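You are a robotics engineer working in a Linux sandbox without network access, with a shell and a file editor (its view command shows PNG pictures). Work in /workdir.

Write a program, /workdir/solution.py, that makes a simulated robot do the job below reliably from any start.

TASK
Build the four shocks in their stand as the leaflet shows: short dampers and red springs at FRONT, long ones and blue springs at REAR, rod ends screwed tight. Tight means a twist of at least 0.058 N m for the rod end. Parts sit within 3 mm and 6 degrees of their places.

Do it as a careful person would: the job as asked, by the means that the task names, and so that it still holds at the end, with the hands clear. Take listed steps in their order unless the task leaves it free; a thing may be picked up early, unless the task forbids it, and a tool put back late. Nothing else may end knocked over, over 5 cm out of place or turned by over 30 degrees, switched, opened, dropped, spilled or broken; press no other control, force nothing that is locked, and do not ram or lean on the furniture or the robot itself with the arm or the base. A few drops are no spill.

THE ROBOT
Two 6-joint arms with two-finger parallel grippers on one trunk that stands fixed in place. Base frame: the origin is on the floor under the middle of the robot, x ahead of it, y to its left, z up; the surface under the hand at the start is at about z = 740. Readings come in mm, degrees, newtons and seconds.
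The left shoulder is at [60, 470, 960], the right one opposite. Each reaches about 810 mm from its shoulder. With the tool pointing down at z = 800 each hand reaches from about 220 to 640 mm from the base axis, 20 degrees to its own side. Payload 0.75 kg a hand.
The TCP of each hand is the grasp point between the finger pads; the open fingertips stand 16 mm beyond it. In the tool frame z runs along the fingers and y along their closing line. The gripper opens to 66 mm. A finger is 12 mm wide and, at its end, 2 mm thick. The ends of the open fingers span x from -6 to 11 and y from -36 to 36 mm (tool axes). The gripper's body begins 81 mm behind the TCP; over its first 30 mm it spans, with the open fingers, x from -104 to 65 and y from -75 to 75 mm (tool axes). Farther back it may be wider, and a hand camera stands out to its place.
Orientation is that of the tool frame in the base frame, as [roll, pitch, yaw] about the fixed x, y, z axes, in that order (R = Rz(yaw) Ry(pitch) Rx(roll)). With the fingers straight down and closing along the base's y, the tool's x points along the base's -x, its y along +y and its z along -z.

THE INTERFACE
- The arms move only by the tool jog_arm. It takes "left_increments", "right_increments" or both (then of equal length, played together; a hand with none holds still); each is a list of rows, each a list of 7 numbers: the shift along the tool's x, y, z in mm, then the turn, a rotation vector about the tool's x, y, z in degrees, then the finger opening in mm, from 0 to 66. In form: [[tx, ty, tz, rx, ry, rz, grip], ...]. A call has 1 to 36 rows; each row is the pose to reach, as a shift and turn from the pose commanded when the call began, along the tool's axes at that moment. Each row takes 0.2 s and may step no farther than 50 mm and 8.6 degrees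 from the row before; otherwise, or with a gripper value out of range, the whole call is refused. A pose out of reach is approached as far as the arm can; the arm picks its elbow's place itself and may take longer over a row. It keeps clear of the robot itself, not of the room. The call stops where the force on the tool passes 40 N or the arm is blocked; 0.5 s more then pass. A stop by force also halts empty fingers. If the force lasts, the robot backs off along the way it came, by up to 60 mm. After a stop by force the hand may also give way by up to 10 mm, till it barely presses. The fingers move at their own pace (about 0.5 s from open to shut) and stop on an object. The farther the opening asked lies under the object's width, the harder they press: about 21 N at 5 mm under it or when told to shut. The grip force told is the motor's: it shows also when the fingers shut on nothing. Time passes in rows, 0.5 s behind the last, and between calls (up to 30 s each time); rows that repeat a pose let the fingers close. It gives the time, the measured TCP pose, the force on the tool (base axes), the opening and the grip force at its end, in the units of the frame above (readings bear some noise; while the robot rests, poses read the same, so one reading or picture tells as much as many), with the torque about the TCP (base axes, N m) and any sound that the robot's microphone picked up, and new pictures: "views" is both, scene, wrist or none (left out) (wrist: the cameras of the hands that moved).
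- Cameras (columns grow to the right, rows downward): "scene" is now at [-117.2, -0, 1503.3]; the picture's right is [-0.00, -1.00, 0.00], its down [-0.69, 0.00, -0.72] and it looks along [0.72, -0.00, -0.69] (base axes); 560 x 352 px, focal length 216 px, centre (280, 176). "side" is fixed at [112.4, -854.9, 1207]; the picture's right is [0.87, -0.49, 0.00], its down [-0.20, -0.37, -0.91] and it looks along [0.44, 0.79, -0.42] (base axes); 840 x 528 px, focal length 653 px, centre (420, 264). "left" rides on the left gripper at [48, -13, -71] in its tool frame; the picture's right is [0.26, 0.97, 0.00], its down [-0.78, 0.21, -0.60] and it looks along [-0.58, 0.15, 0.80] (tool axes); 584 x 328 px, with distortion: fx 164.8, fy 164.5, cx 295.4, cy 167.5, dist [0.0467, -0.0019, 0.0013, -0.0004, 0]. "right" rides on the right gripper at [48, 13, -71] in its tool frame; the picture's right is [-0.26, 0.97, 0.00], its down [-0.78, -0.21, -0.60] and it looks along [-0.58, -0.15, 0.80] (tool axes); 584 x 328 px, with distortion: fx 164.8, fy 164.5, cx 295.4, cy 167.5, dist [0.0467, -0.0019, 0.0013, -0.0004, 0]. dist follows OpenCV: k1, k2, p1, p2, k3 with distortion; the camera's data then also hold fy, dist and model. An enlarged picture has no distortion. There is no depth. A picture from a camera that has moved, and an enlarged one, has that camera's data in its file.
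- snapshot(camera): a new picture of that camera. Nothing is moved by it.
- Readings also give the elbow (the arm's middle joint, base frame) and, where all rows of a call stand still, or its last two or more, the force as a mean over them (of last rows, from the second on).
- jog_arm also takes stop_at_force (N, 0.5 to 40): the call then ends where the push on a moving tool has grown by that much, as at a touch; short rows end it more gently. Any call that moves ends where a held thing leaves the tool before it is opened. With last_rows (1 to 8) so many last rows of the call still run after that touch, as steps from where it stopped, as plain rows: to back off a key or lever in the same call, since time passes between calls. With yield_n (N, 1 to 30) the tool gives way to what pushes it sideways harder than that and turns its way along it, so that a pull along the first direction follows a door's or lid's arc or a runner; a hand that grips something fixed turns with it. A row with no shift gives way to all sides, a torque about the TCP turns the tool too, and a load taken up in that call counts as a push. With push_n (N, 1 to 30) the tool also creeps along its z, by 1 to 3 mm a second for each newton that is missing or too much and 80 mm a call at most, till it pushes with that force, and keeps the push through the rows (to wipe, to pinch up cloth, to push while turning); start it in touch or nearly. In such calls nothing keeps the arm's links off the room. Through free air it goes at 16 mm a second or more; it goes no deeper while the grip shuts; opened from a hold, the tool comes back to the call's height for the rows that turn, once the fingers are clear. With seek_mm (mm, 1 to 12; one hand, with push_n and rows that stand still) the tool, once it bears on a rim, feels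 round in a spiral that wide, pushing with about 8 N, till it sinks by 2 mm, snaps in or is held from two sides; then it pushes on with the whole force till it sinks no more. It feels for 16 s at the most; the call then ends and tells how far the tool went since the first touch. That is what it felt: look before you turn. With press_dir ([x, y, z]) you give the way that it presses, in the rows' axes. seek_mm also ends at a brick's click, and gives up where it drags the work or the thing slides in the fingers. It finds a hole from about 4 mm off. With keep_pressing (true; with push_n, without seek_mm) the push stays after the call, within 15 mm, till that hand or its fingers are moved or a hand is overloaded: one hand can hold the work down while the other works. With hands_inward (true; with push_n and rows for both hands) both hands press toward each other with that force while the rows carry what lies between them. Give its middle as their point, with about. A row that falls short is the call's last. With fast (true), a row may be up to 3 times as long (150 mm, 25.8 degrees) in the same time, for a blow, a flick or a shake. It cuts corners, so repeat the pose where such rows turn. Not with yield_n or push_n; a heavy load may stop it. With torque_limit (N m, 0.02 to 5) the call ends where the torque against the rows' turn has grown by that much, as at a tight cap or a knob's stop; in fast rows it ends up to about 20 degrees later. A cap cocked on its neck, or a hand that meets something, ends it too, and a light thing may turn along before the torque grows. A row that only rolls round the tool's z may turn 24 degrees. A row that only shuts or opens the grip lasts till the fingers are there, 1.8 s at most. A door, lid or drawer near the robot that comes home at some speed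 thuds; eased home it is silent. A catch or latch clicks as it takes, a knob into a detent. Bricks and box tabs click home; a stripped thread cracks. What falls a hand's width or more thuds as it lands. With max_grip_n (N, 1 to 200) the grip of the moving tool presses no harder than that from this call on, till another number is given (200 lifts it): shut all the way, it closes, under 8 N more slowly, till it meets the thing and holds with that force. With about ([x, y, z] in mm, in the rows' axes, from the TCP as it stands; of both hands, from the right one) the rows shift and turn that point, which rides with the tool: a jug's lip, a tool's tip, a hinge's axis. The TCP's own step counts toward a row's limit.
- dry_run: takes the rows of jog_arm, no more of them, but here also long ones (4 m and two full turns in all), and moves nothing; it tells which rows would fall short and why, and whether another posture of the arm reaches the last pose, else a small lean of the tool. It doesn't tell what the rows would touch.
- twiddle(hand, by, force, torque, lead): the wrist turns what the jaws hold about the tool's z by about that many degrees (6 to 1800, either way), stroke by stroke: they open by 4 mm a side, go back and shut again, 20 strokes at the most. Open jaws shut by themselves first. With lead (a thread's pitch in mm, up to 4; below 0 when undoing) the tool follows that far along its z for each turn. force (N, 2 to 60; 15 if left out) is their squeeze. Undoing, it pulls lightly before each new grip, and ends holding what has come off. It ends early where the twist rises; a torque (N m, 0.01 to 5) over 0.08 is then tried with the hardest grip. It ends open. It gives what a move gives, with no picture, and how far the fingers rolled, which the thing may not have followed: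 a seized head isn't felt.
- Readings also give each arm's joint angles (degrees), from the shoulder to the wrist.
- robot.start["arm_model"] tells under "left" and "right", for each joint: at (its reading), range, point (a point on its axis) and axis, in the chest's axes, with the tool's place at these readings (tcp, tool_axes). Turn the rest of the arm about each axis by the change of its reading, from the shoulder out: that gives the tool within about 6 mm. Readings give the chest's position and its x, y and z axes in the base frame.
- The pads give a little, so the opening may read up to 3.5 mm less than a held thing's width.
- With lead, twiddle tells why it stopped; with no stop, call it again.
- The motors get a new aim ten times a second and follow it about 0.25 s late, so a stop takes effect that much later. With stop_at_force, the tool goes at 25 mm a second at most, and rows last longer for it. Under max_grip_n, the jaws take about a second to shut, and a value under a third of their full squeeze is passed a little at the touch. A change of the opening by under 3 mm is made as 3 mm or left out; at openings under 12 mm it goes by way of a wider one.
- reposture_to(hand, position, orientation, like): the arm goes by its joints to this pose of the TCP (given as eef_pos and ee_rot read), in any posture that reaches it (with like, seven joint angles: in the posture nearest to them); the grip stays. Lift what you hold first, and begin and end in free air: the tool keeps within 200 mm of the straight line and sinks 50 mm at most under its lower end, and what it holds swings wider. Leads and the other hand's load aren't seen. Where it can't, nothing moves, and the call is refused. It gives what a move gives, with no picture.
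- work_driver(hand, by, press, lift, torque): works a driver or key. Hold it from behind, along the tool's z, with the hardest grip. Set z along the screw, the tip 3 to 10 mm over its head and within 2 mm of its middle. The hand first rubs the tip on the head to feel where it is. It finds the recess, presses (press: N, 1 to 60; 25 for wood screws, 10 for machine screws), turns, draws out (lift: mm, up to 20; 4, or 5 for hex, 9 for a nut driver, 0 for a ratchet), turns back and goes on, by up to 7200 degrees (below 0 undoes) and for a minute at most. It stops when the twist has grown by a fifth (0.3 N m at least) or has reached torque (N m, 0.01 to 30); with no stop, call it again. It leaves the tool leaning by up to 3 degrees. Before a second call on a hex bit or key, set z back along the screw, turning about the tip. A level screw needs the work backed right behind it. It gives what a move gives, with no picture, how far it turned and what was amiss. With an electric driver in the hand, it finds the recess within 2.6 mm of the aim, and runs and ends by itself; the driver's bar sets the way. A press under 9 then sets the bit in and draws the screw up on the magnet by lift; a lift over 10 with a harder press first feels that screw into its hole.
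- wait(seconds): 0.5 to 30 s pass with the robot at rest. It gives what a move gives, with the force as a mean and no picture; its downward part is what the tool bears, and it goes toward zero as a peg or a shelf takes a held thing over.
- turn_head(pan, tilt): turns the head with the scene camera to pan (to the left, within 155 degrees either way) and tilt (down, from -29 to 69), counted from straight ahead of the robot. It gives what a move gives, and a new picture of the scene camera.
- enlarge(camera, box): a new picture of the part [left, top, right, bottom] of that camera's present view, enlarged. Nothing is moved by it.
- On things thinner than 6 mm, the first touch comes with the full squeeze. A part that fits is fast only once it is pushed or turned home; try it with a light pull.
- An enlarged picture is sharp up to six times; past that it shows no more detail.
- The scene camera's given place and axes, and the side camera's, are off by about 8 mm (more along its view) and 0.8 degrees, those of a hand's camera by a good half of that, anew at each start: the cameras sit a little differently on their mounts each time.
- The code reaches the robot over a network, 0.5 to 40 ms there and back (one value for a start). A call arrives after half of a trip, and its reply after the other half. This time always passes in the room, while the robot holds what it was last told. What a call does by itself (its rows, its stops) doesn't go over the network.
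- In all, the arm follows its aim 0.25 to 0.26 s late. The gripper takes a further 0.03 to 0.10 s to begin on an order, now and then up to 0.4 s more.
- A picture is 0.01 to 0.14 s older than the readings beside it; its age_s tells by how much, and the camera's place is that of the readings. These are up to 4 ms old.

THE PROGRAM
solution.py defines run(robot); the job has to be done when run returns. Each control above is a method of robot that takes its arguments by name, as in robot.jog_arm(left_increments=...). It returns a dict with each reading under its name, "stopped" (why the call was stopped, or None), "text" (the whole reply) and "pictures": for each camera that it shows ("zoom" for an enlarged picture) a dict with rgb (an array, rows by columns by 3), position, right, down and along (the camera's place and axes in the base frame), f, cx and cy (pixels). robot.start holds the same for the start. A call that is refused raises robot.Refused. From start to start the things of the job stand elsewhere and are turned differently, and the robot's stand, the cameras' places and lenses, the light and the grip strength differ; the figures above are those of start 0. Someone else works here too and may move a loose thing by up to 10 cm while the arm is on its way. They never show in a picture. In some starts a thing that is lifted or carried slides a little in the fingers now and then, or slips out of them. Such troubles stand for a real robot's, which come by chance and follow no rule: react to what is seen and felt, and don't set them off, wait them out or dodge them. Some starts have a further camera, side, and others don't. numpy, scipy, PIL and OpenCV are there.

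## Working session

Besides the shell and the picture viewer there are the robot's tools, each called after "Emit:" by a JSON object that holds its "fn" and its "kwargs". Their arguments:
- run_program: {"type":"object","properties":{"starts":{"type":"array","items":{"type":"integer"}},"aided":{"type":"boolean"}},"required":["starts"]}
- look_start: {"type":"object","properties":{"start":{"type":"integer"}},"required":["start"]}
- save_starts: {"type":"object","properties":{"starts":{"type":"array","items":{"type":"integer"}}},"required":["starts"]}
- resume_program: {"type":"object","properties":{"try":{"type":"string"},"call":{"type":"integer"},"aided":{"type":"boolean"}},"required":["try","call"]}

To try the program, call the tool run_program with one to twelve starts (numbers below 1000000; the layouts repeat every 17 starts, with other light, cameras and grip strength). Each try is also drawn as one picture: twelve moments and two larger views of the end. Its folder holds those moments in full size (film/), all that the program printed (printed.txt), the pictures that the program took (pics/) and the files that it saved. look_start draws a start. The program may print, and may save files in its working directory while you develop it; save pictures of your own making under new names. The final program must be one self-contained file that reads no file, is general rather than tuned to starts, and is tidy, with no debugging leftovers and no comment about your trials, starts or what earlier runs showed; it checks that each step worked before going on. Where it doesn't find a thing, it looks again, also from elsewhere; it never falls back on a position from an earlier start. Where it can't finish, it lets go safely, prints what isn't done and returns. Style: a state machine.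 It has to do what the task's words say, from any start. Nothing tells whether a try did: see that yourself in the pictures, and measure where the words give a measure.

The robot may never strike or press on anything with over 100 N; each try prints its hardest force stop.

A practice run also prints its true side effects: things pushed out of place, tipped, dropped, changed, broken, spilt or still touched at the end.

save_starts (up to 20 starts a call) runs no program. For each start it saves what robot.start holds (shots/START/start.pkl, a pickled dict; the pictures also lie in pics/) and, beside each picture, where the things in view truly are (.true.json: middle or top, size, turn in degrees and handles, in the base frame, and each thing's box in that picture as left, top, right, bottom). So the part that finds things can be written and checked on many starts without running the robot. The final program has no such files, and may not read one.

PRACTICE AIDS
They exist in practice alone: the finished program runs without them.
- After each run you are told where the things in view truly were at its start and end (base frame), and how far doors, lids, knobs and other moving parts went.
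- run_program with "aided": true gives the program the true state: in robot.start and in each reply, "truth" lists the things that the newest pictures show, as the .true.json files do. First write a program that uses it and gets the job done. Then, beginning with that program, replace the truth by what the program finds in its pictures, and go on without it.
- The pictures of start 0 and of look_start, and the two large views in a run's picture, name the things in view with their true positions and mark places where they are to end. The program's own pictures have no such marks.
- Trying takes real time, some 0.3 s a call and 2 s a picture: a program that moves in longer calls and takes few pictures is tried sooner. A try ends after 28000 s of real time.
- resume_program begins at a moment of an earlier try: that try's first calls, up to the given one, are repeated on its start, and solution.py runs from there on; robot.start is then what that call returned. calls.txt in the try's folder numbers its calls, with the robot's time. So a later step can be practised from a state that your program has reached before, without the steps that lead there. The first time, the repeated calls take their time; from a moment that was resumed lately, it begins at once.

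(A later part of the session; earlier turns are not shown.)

```bash
cd /workdir; wc -l src/*.py dev/*.py; ls runs | tail -12
```

```text
    99 src/a_geom.py
   244 src/b_view.py
   423 src/c_arm.py
   246 src/d_parts.py
   151 src/d_sight.py
   208 src/e_bench.py
   228 src/f_plan.py
   439 src/g_job.py
    59 dev/common.py
    62 dev/hooks.py
    60 dev/ops.py
     1 dev/opt.py
    34 dev/t1.py
    14 dev/t10.py
    11 dev/t11.py
    16 dev/t12.py
     7 dev/t13.py
    19 dev/t14.py
    44 dev/t2.py
    23 dev/t3.py
    34 dev/t4.py
    13 dev/t5.py
    18 dev/t5b.py
    11 dev/t6.py
    11 dev/t7.py
    12 dev/t8.py
    22 dev/t9.py
  2509 total
034_start9
035_start0
035_start1
035_start2
035_start3
035_start4
035_start9
036_start0
036_start1
036_start2
036_start4
036_start5
```

```bash
cd /workdir; cat src/g_job.py
```

```text
# ---------------------------------------------------------------- the job

# Hand poses as x, distance to the hand's own side, z, azimuth and lean.
CALIBRATION_POSES = [(330, 330, 200, 20, 0), (330, 330, 185, -60, 0), (330, 330, 185, 100, 0), (300, 80, 185, 55, 0),
                     (400, 50, 185, 50, 35), (380, 150, 185, 85, 30), (400, 300, 185, -15, 30), (430, 420, 185, 10, 25),
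                     (400, 420, 185, 10, -20), (520, 100, 185, 40, 20)]
LOOKOUTS = np.array([(190, 280, 430, 8, 26), (270, 170, 380, 5, 8), (400, 430, 370, 45, 25)])
LOOKOUT_SHIFT = np.array([(20, 60, -20, -15, -13), (90, -10, -20, 10, 8), (60, 20, -20, 20, -5)])
TIGHTENING = 0.11    # N m, about twice what the task asks for
PITCH, THREAD_TRAVEL = 0.7, 4.9
MOST_HOPS, MOST_TROUBLES = 70, 10


class Job:
    """The state machine: each state is a method that returns the next state."""

    def __init__(self, robot):
        self.robot, self.bench = robot, Bench()
        self.arms = [Arm(robot, "right"), Arm(robot, "left")]
        self.sketches, self.failed = [], []
        self.hop = None
        self.hops = self.troubles = self.lost = self.searches = 0

    def run(self, state):
        while state:
            try:
                state = state()
            except (Trouble, self.robot.Refused) as trouble:
                note("TROUBLE", state.__name__, trouble)
                self.troubles += 1
                state = self.recover if self.troubles < MOST_TROUBLES + 5 else None
        self.report()

    # --- getting about

    def other(self, arm):
        return self.arms[arm is self.arms[0]]

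    def ceiling(self):
        return 168.0 if self.bench.stand is None else self.bench.obstacles().ceiling()

    def planner(self):
        return Planner(self.arms, self.bench, self.failed)

    def travel(self, arm, p, R, grip=None):
        """Goes up, over everything, and ends at this pose or straight over it."""
        ceiling = self.ceiling()
        arm.rise(ceiling)
        arm.swing(arm.over(p, R, ceiling), R, ceiling, Obstacles([], self.bench.leaflet), grip)

    def go_to(self, arm, station, grip=None):
        x, y, z, facing, lean = station
        p = np.array([x, -arm.mirror * y, z], float)
        if norm(arm.pose()[0] - p) > 20:
            self.travel(arm, p, attitude(arm.mirror * facing, lean), grip)

    def park(self, arm):
        self.go_to(arm, LOOKOUTS[0], 0)

    def watch(self, arm, point):
        """Sends the other hand to where its camera sees the point from the side; returns the hands that see it."""
        watcher, obstacles = self.other(arm), self.bench.obstacles()
        distance, facing = (a.ravel() for a in np.meshgrid([150.0, 200.0, 260.0], SPINS))
        R = attitude(facing, 35)
        p = np.r_[point[:2], max(self.ceiling() + 18, 175)] - distance[:, None] * heading(facing)
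        cost = posture_cost(watcher, p, R) + ((np.abs(wrap(facing - azimuth(arm.pose()[1]))) - 90) / 15) ** 2 + distance / 30
        busy = cKDTree(np.r_[arm.bulk() @ arm.pose()[1].T + arm.pose()[0], arm.links(arm.q)])
        for k in np.flatnonzero(cost < NEVER):
            hand, camera = gripper_points(66) @ R[k].T + p[k], p[k] + R[k] @ watcher.camera_seat[0]
            ray = point + 8 * Z + np.arange(28, norm(camera - point), 6)[:, None] * unit(camera - point)
            room = busy.query(np.r_[hand, watcher.links(watcher.joints(p[k], R[k]))])[0].min()
            cost[k] += NEVER * (room < 70 or obstacles.clearance(hand) < 10) + 20 * ramp(room, 110, 70) + 30 * ramp(obstacles.clearance(ray), 8, 0)
        best = cost.argmin()
        note("watch", facing[best], distance[best], cost[best])
        if cost[best] >= NEVER:
            return [arm]
        self.travel(watcher, p[best], R[best], 66)
        return [arm, watcher]

    # --- measuring

    def close_up(self, arm, points, margin, *shown):
        """An enlarged view of these points, with the parts that may confuse it hidden."""
        view = arm.zoom(arm.look(), points, margin)
        p, R = self.other(arm).pose()
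        outlines = [finger @ R.T + p for finger in finger_points(self.other(arm).gap)]
        outlines += [piece for part in self.bench.loose + self.bench.mounted() if part not in shown for piece in part.hull()]
        return view.masked([piece for piece in outlines if view.inside(view.project(piece)).any()])

    def sight(self, arm, part):
        """Measures a resting part from close by."""
        view = self.close_up(arm, part.ends(), 24, part)
        middle, before = part.at(part.middle), part.R
        score, share = self.bench.refine([view], part, 12.0)
        part.R = max(part.R, part.R @ rot_z(180), key=lambda R: np.sum(R * before))
        note("sight", score, share, part.at(part.middle) - middle, rotvec(part.R @ before.T))
        keep("sight", view, part.detail(), part.p, part.R)
        return score > 0.5 and share > 0.45

    def gauge(self, eyes, entry):
        """Measures how the part sits in the hand, against the stand or cup that it is to meet at entry."""
        arm, part, slot = self.hop.arm, self.hop.part, self.hop.slot
        shock = [] if slot is None else self.bench.shocks[slot]
        guide = [] if slot is None else {"damper": STAND, "rod end": [CUP_EDGES]}.get(part.kind, [])
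        guide_p, guide_R = (shock[-1].p, shock[-1].R) if shock else self.bench.stand
        p, R = arm.pose()
        points = [entry, p + R @ part.seat[0], p + R @ PAD]
        points += [guide_p + 4 * Z] if guide == [CUP_EDGES] else [guide_p + np.sign(SLOT_PLACES[slot]) * 50 * guide_R[:, 1]] if guide else []
        views = [self.close_up(eye, points, 14, *shock) for eye in eyes]
        p, R = arm.pose()
        part.p, part.R = p + R @ part.seat[0], R @ part.seat[1]
        for view in views if guide else []:
            ray = unit(guide_p - view.p)
            across = unit(np.cross(Z, ray))
            frame = np.array([across, np.cross(ray, across), ray]).T
            seen, _, share = fit([view.masked(part.hull(), 2)], guide, guide_p, guide_R, [2, 2, 0.3, 0.01, 0.01, 0.01], frame=frame)
            view.p = view.p - (seen - guide_p) * (share > 0.3)
            note(" guide", share, (seen - guide_p) @ frame)
            keep("guide", view, guide[-1], guide_p, guide_R)
        if guide == STAND:
            views = [view.masked([piece @ guide_R.T + guide_p for piece in STAND[2].pieces], 0.3) for view in views]
        shape, pads = part.detail(held=True), p + R @ PAD
        poses = [(pads + turn @ (part.p - pads), turn @ part.R) for turn in rot(np.arange(-24.0, 25.0, 6.0)[:, None] * R[:, 1])]
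        found_p, found_R, score, share = locate(views, shape, poses, spread(8, 1.0, (R[:, 0], R[:, 2])), [3, 3, 3, 5, 5, 0.1 if part.round else 8],
                                                part.waist, [-20, -7, 7, 20] if part.kind == "damper" else [0])
        note("gauge", score, share, found_p - part.p, rotvec(found_R @ part.R.T))
        for view in views: keep("held", view, shape, found_p, found_R)
        if share < 0.5:
            raise Trouble(f"the {part} does not show between the fingers")
        part.p, part.R, part.seat = found_p, found_R, (R.T @ (found_p - p), R.T @ found_R)

    # --- states

    def calibrate(self):
        """Fits each arm's model to where its camera finds itself over the mat's grid."""
        for arm in self.arms:
            arm.anchor(arm.joints(np.array([300, -arm.mirror * 330, 280.0]), attitude(0, 0)))
        for arm in self.arms:
            arm.calibration[12:15] = self.arms[0].calibration[12:15]
            for station in CALIBRATION_POSES:
                self.travel(arm, np.array(station[:3]) * [1.0, -arm.mirror, 1.0], attitude(arm.mirror * station[3], station[4]))
                view = arm.look(9.0 if not arm.sightings else 4.5 if len(arm.sightings) < 3 else 3.0)
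                if view.errors is not None:
                    arm.sightings.append((arm.q, view.p, view.R, view.errors))
                    self.sketches.append(view)
                    arm.calibrate()
            note("calibrated", len(arm.sightings), arm.calibration[:6], arm.calibration[12:15])
            self.park(arm)
        return self.search

    def survey(self):
        """Checks that the parts are still where they were."""
        for arm in self.arms:
            self.park(arm)
        changed = self.bench.lacking() > self.lost or self.bench.gone([arm.look() for arm in self.arms])
        return self.search if changed else self.choose

    def search(self):
        """Looks from more and more places, other ones at each repeat, for the parts that are not accounted for."""
        bench, views = self.bench, []
        for lookout, least in zip(LOOKOUTS + self.searches * LOOKOUT_SHIFT, (0.8, 0.7, 0.5)):
            for arm in self.arms:
                self.go_to(arm, lookout, 0)
            views += [arm.panorama() for arm in self.arms]
            if bench.stand is None:
                bench.find_stand(views)
                if bench.stand is None:
                    continue
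                bench.find_table(views + self.sketches)
                self.sketches = []
            bench.find_boards(views)
            note("gone", [str(part) for part in bench.gone(views)])
            bench.forget(bench.gone(views))
            bench.find_mounted(views)
            bench.find_parts(views, least)
            if not bench.lacking():
                break
        note("search", len(views), [(str(part), count) for part, count in bench.missing()])
        shot(self, views)
        self.lost = bench.lacking()
        for arm in self.arms:
            self.park(arm)
        return self.choose

    def choose(self):
        """Takes up the leaflet's steps in their order."""
        bench = self.bench
        checkpoint(self)
        self.hops += 1
        if all(bench.tight) or self.hops > MOST_HOPS or self.troubles > MOST_TROUBLES:
            return self.finish
        slack = [slot for slot, shock in enumerate(bench.shocks) if len(shock) == len(KINDS) and not bench.tight[slot]]
        if slack:
            self.hop = self.planner().turning(slack[0])
            note("HOP turn", self.hops, describe(self.hop))
            return self.inspect
        self.hop = bench.stand and self.planner().next_hop(KINDS[min(map(len, bench.shocks))])
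        if self.hop:
            note("HOP", self.hops, describe(self.hop))
            self.searches = 0
            return self.pick
        self.searches += 1
        bench.forget_loose()
        return self.search if self.searches < 3 else self.finish

    def pick(self):
        """Goes over the part, measures it and takes it."""
        hop, bench = self.hop, self.bench
        arm, part = hop.arm, hop.part
        waist, opening = (PINCH_WAIST, PINCH_OPENING) if hop.pinch else (part.waist, part.opening)

        def grasp_pose():
            R = part.R @ hop.grasp
            return pads_at(part.at(waist), R, part.floor()), R

        p, R = planned = grasp_pose()
        hover = (np.concatenate(part.hull())[:, 2].max() - part.at(waist)[2] + 24) * Z
        steeply = part.upright() and part.height > 50 and leaning(R) > 30
        if steeply:
            steep = attitude(azimuth(R), 25)
            self.travel(arm, p + arm.lengths[2] * (steep - R)[:, 2] * [1, 1, 0], steep, opening)
        else:
            self.travel(arm, p, R, opening)
            arm.move(p + hover, R)
        if not self.sight(arm, part):
            bench.forget_loose()
            raise Trouble(f"the {part} is not where it was")
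        p, R = grasp_pose()
        if norm(p - planned[0]) > 8 or norm(rotvec(R @ planned[1].T)) > 14:
            self.failed.append((part.at(part.middle), planned[1]))
            return self.choose
        if steeply:
            self.travel(arm, p, R)
            arm.look()
        arm.settle(p + 0.6 * hover, R, 2.0, 2)
        error = arm.settle(p, R, 0.9, 4)
        if error > 3.5:
            bench.forget_loose()
            raise Trouble(f"something is in the way of the {part}")
        p, R = arm.pose()
        gap, by_faces = arm.squeeze(0), abs(hop.grasp[0, 1]) > 0.7
        low, high = (5, 27) if hop.pinch else part.gaps if part.kind != "rod end" else (5.5, 9.5) if by_faces else (11, 14.5)
        note("grip", error, gap)
        bench.loose.remove(part)
        if not low < gap < high:
            arm.squeeze(opening)
            raise Trouble(f"the fingers did not close on the {part}")
        arm.held, part.seat = part, ((part.at(waist) - p) @ R * [1, 0, 1] - waist * hop.grasp[2], hop.grasp.T)
        return self.carry

    def carry(self):
        arm, part, goal = self.hop.arm, self.hop.part, self.hop.goal
        R, gap = goal.R @ self.hop.grasp, arm.gap
        self.travel(arm, goal.p - R @ part.seat[0], R)
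        note("carried", arm.gap)
        if arm.gap < min(gap - 2, 5):
            raise Trouble(f"the {part} has left the fingers")
        return self.place if goal.upright() and not self.hop.pinch else self.lay_down

    def lay_down(self):
        """Lays the part on the mat; the search then finds how it has come to lie."""
        arm, part, goal = self.hop.arm, self.hop.part, self.hop.goal
        waist = PINCH_WAIST if self.hop.pinch else part.waist
        R, point = goal.R @ self.hop.grasp, part.seat[0] + waist * part.seat[1][:, 2]
        depth = arm.lower(point, goal.at(waist), R, 1.0)
        note("laid", depth)
        self.let_go(arm, PINCH_OPENING if self.hop.pinch else part.opening)
        return self.survey

    def place(self):
        """Lowers the part upright onto the mat, into its slot, or onto its shock."""
        arm, part, goal, slot = self.hop.arm, self.hop.part, self.hop.goal, self.hop.slot
        # Height over the goal at which the part meets what takes it, and the least and most that it has to go on from there.
        height, least, most = (0.0, -2.0, 1.5) if slot is None else {
            "damper": (TAB, 12.0, 15.7), "spring": (part.neck - 34, part.neck - 39, part.neck - 36),
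            "cup": (20.0, 18.6, 21.0), "rod end": (6.2, -0.5, 3.0)}[part.kind]
        entry, eyes = goal.p + height * Z, None
        hover = (44 if part.kind == "spring" and slot is not None else 18) * Z
        R = goal.R @ self.hop.grasp
        for attempt in range(5):
            arm.move(entry + hover - R @ part.seat[0], R)
            eyes = eyes or self.watch(arm, entry)
            for _ in range(2):
                self.gauge(eyes, entry)
                R = turn_between(part.R[:, 2], Z) @ arm.pose()[1]
                if part.kind == "damper":
                    R = rot_z(wrap(azimuth(goal.R) - azimuth(R @ part.seat[1]), 180)) @ R
                if norm(rotvec(R @ arm.pose()[1].T)) < 7:
                    break
                arm.move(entry + hover - R @ part.seat[0], R)
            if posture_cost(arm, goal.p - R @ part.seat[0], R) >= NEVER:
                raise Trouble(f"the {part} has slid too far in the fingers")
            depth = arm.lower(part.seat[0], entry, R, min(most, 21))
            if most > 21 and depth > 19:
                arm.move(entry - most * Z - R @ part.seat[0], R, free=False)
                depth = (entry - arm.spot(part.seat[0]))[2]
            note("depth", depth, traced())
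            for eye in eyes[1:]: keep("down", eye.zoom(eye.look(), [entry, entry + 15 * Z], 15))
            if slot is not None and part.kind == "rod end":
                if least < depth < most:
                    return self.start_thread
            elif depth > least:
                return self.release
        raise Trouble(f"the {part} does not go home")

    def let_go(self, arm, opening):
        arm.relax()
        arm.squeeze(opening)
        arm.held = None
        arm.rise(self.ceiling())

    def release(self):
        """Opens the fingers and measures how the part has come to stand."""
        bench, (_, arm, part, _, goal, slot, _) = self.bench, self.hop
        part.p, part.R = goal.p, goal.R
        bench.loose.append(part)
        self.let_go(arm, part.opening)
        shock = [] if slot is None else bench.shocks[slot]
        views = [self.close_up(eye, part.ends(), 16, part, *shock) for eye in self.arms if norm(eye.pose()[0] - part.p) < 350]
        shifts = np.concatenate([spread(3, 1.0) + z * Z for z in range(-2, 12)])
        p, R, score, share = locate(views, part.detail(), [(part.p, part.R)], shifts, [2, 2, 3, 3, 3, 20 * (part.kind == "rod end") + 0.1], part.middle)
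        offset = p + part.middle * R[:, 2] - part.at(part.middle)
        note("check", score, share, offset, rotvec(R @ part.R.T))
        for view in views: keep("check", view, part.detail(), p, R)
        if score < 0.35 or share < 0.4:
            bench.loose.remove(part)
        elif slot is None:
            part.p = part.p + offset * [1, 1, 0]
        elif offset[2] > 2.0:
            part.p = part.p + offset
        elif slot in bench.wanting(part):
            bench.loose.remove(part)
            shock.append(part)
        return self.survey

    def start_thread(self):
        """Gives the rod end its first turn, in the grip that brought it."""
        _, arm, part, _, goal, slot, _ = self.hop
        arm.relax()
        self.park(self.other(arm))
        eye, pad = goal.at(part.waist + THREAD_TRAVEL), part.seat[0] + part.waist * part.seat[1][:, 2]
        arm.glide(arm.cone(eye - 5 * Z, pad, arm.pose()[1], -STROKE), dwell=1, free=False)
        offset = arm.spot(pad) - eye
        note("first", offset, arm.gap)
        if offset[2] < -3.2:
            raise Trouble("the rod end has slipped off the rod")
        part.p, part.R = goal.p + THREAD_TRAVEL * Z, rot_z(azimuth(arm.pose()[1]))
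        self.bench.shocks[slot].append(part)
        arm.squeeze(part.opening)
        arm.held = None
        return self.screw

    def screw(self):
        """Turns the rod end stroke by stroke, the hand swinging round the rod, till two strokes in a row meet the torque."""
        _, arm, part, grasp, goal, slot, _ = self.hop
        first, lean = azimuth(goal.R @ grasp), leaning(goal.R @ grasp)
        last, stops = first - STROKE, 0
        now = last - 15 + (azimuth(part.R) - last + 15) % 90
        self.park(self.other(arm))
        for stroke in range(48):
            eye = part.at(part.waist)
            start = min(now + 86, first) if now < last + 20 else max(now - 2, last + 50)
            R = attitude(start, lean)
            if norm(arm.spot(PAD) - eye) > 15:
                self.travel(arm, eye - R @ PAD, R, part.opening)
                arm.move(eye + 20 * Z - R @ PAD, R)
            else:
                arm.glide(arm.cone(eye, PAD, attitude(now, lean), start - now), dwell=2)
            error = arm.settle(eye - R @ PAD, R, 1.8, 3)
            gap = arm.squeeze(0)
            if gap < 4:
                raise Trouble("the rod end is not between the fingers")
            stopped = arm.send(arm.leading(arm.cone(eye - 4 * Z, PAD, R, last - start), 0)[0], torque_limit=TIGHTENING)
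            now = last + wrap(azimuth(arm.pose()[1]) - last)
            stroked(arm, start, now, error, gap, stopped)
            part.p = np.r_[part.p[:2], max(part.p[2] - PITCH * (start - now - 4) / 360, goal.p[2] + 0.5)]
            stops = (stops + 1) * bool(stopped)
            arm.squeeze(part.opening)
            arm.regain()
            if stops == 2:
                break
        note("screwed", stroke, stops, strokes())
        self.bench.tight[slot] = stops == 2
        return self.inspect

    def inspect(self):
        """Measures the rod end on its rod: it has to be down on its cup, and to have met the torque there."""
        bench, (_, arm, part, grasp, goal, slot, _) = self.bench, self.hop
        R = rot_z(-STROKE / 2) @ goal.R @ grasp
        self.travel(arm, goal.at(part.waist) - R @ PAD, R, 40)
        points = [goal.p - 12 * Z, goal.at(part.height + THREAD_TRAVEL)]
        views = [self.close_up(eye, points, 12, *bench.shocks[slot]) for eye in self.watch(arm, goal.p)]
        shifts = np.concatenate([spread(2, 1.0) + z * Z for z in range(-1, 8)])
        p, R, score, share = locate(views, part.shape, [(goal.p, R) for R in part.rests()[0][1]], shifts, [2, 2, 3, 2, 2, 15], 12)
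        offset = p + 12 * R[:, 2] - goal.at(12)
        note("seated", score, share, offset, angle(R[:, 2], Z))
        for view in views: keep("seated", view, part.shape, p, R)
        if score < 0.45:
            bench.forget([part])
            return self.survey
        part.p, part.R = goal.p + offset[2] * Z, rot_z(azimuth(R))
        bench.tight[slot] &= offset[2] < 1.5
        self.hops += not bench.tight[slot]
        return self.survey if bench.tight[slot] or self.hops > MOST_HOPS else self.screw

    def recover(self):
        """Frees the hands after trouble: what they still hold goes back onto the mat."""
        if self.hop:
            self.failed.append((self.hop.part.at(self.hop.part.middle), self.hop.part.R @ self.hop.grasp))
        for arm in self.arms:
            if not arm.held or arm.gap < 4:
                arm.held = None
                arm.squeeze(max(arm.grip, arm.gap + 12 * (arm.gap < 30)))
            arm.regain()
        for arm in self.arms:
            if arm.held:
                self.park(self.other(arm))
                self.hop = self.planner().put_away(arm)
                note("HOP away", describe(self.hop))
                return self.carry
        return self.survey

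    def finish(self):
        for arm in self.arms:
            self.park(arm)
        return None

    def report(self):
        for index, shock in enumerate(self.bench.shocks):
            lacking = KINDS[len(shock):] or ["tightening"] * (not self.bench.tight[index])
            if lacking:
                print(f"Not done: shock {index + 1} from the front lacks its {', '.join(lacking)}.")


def run(robot):
    job = Job(robot)
    job.run(job.calibrate)
```

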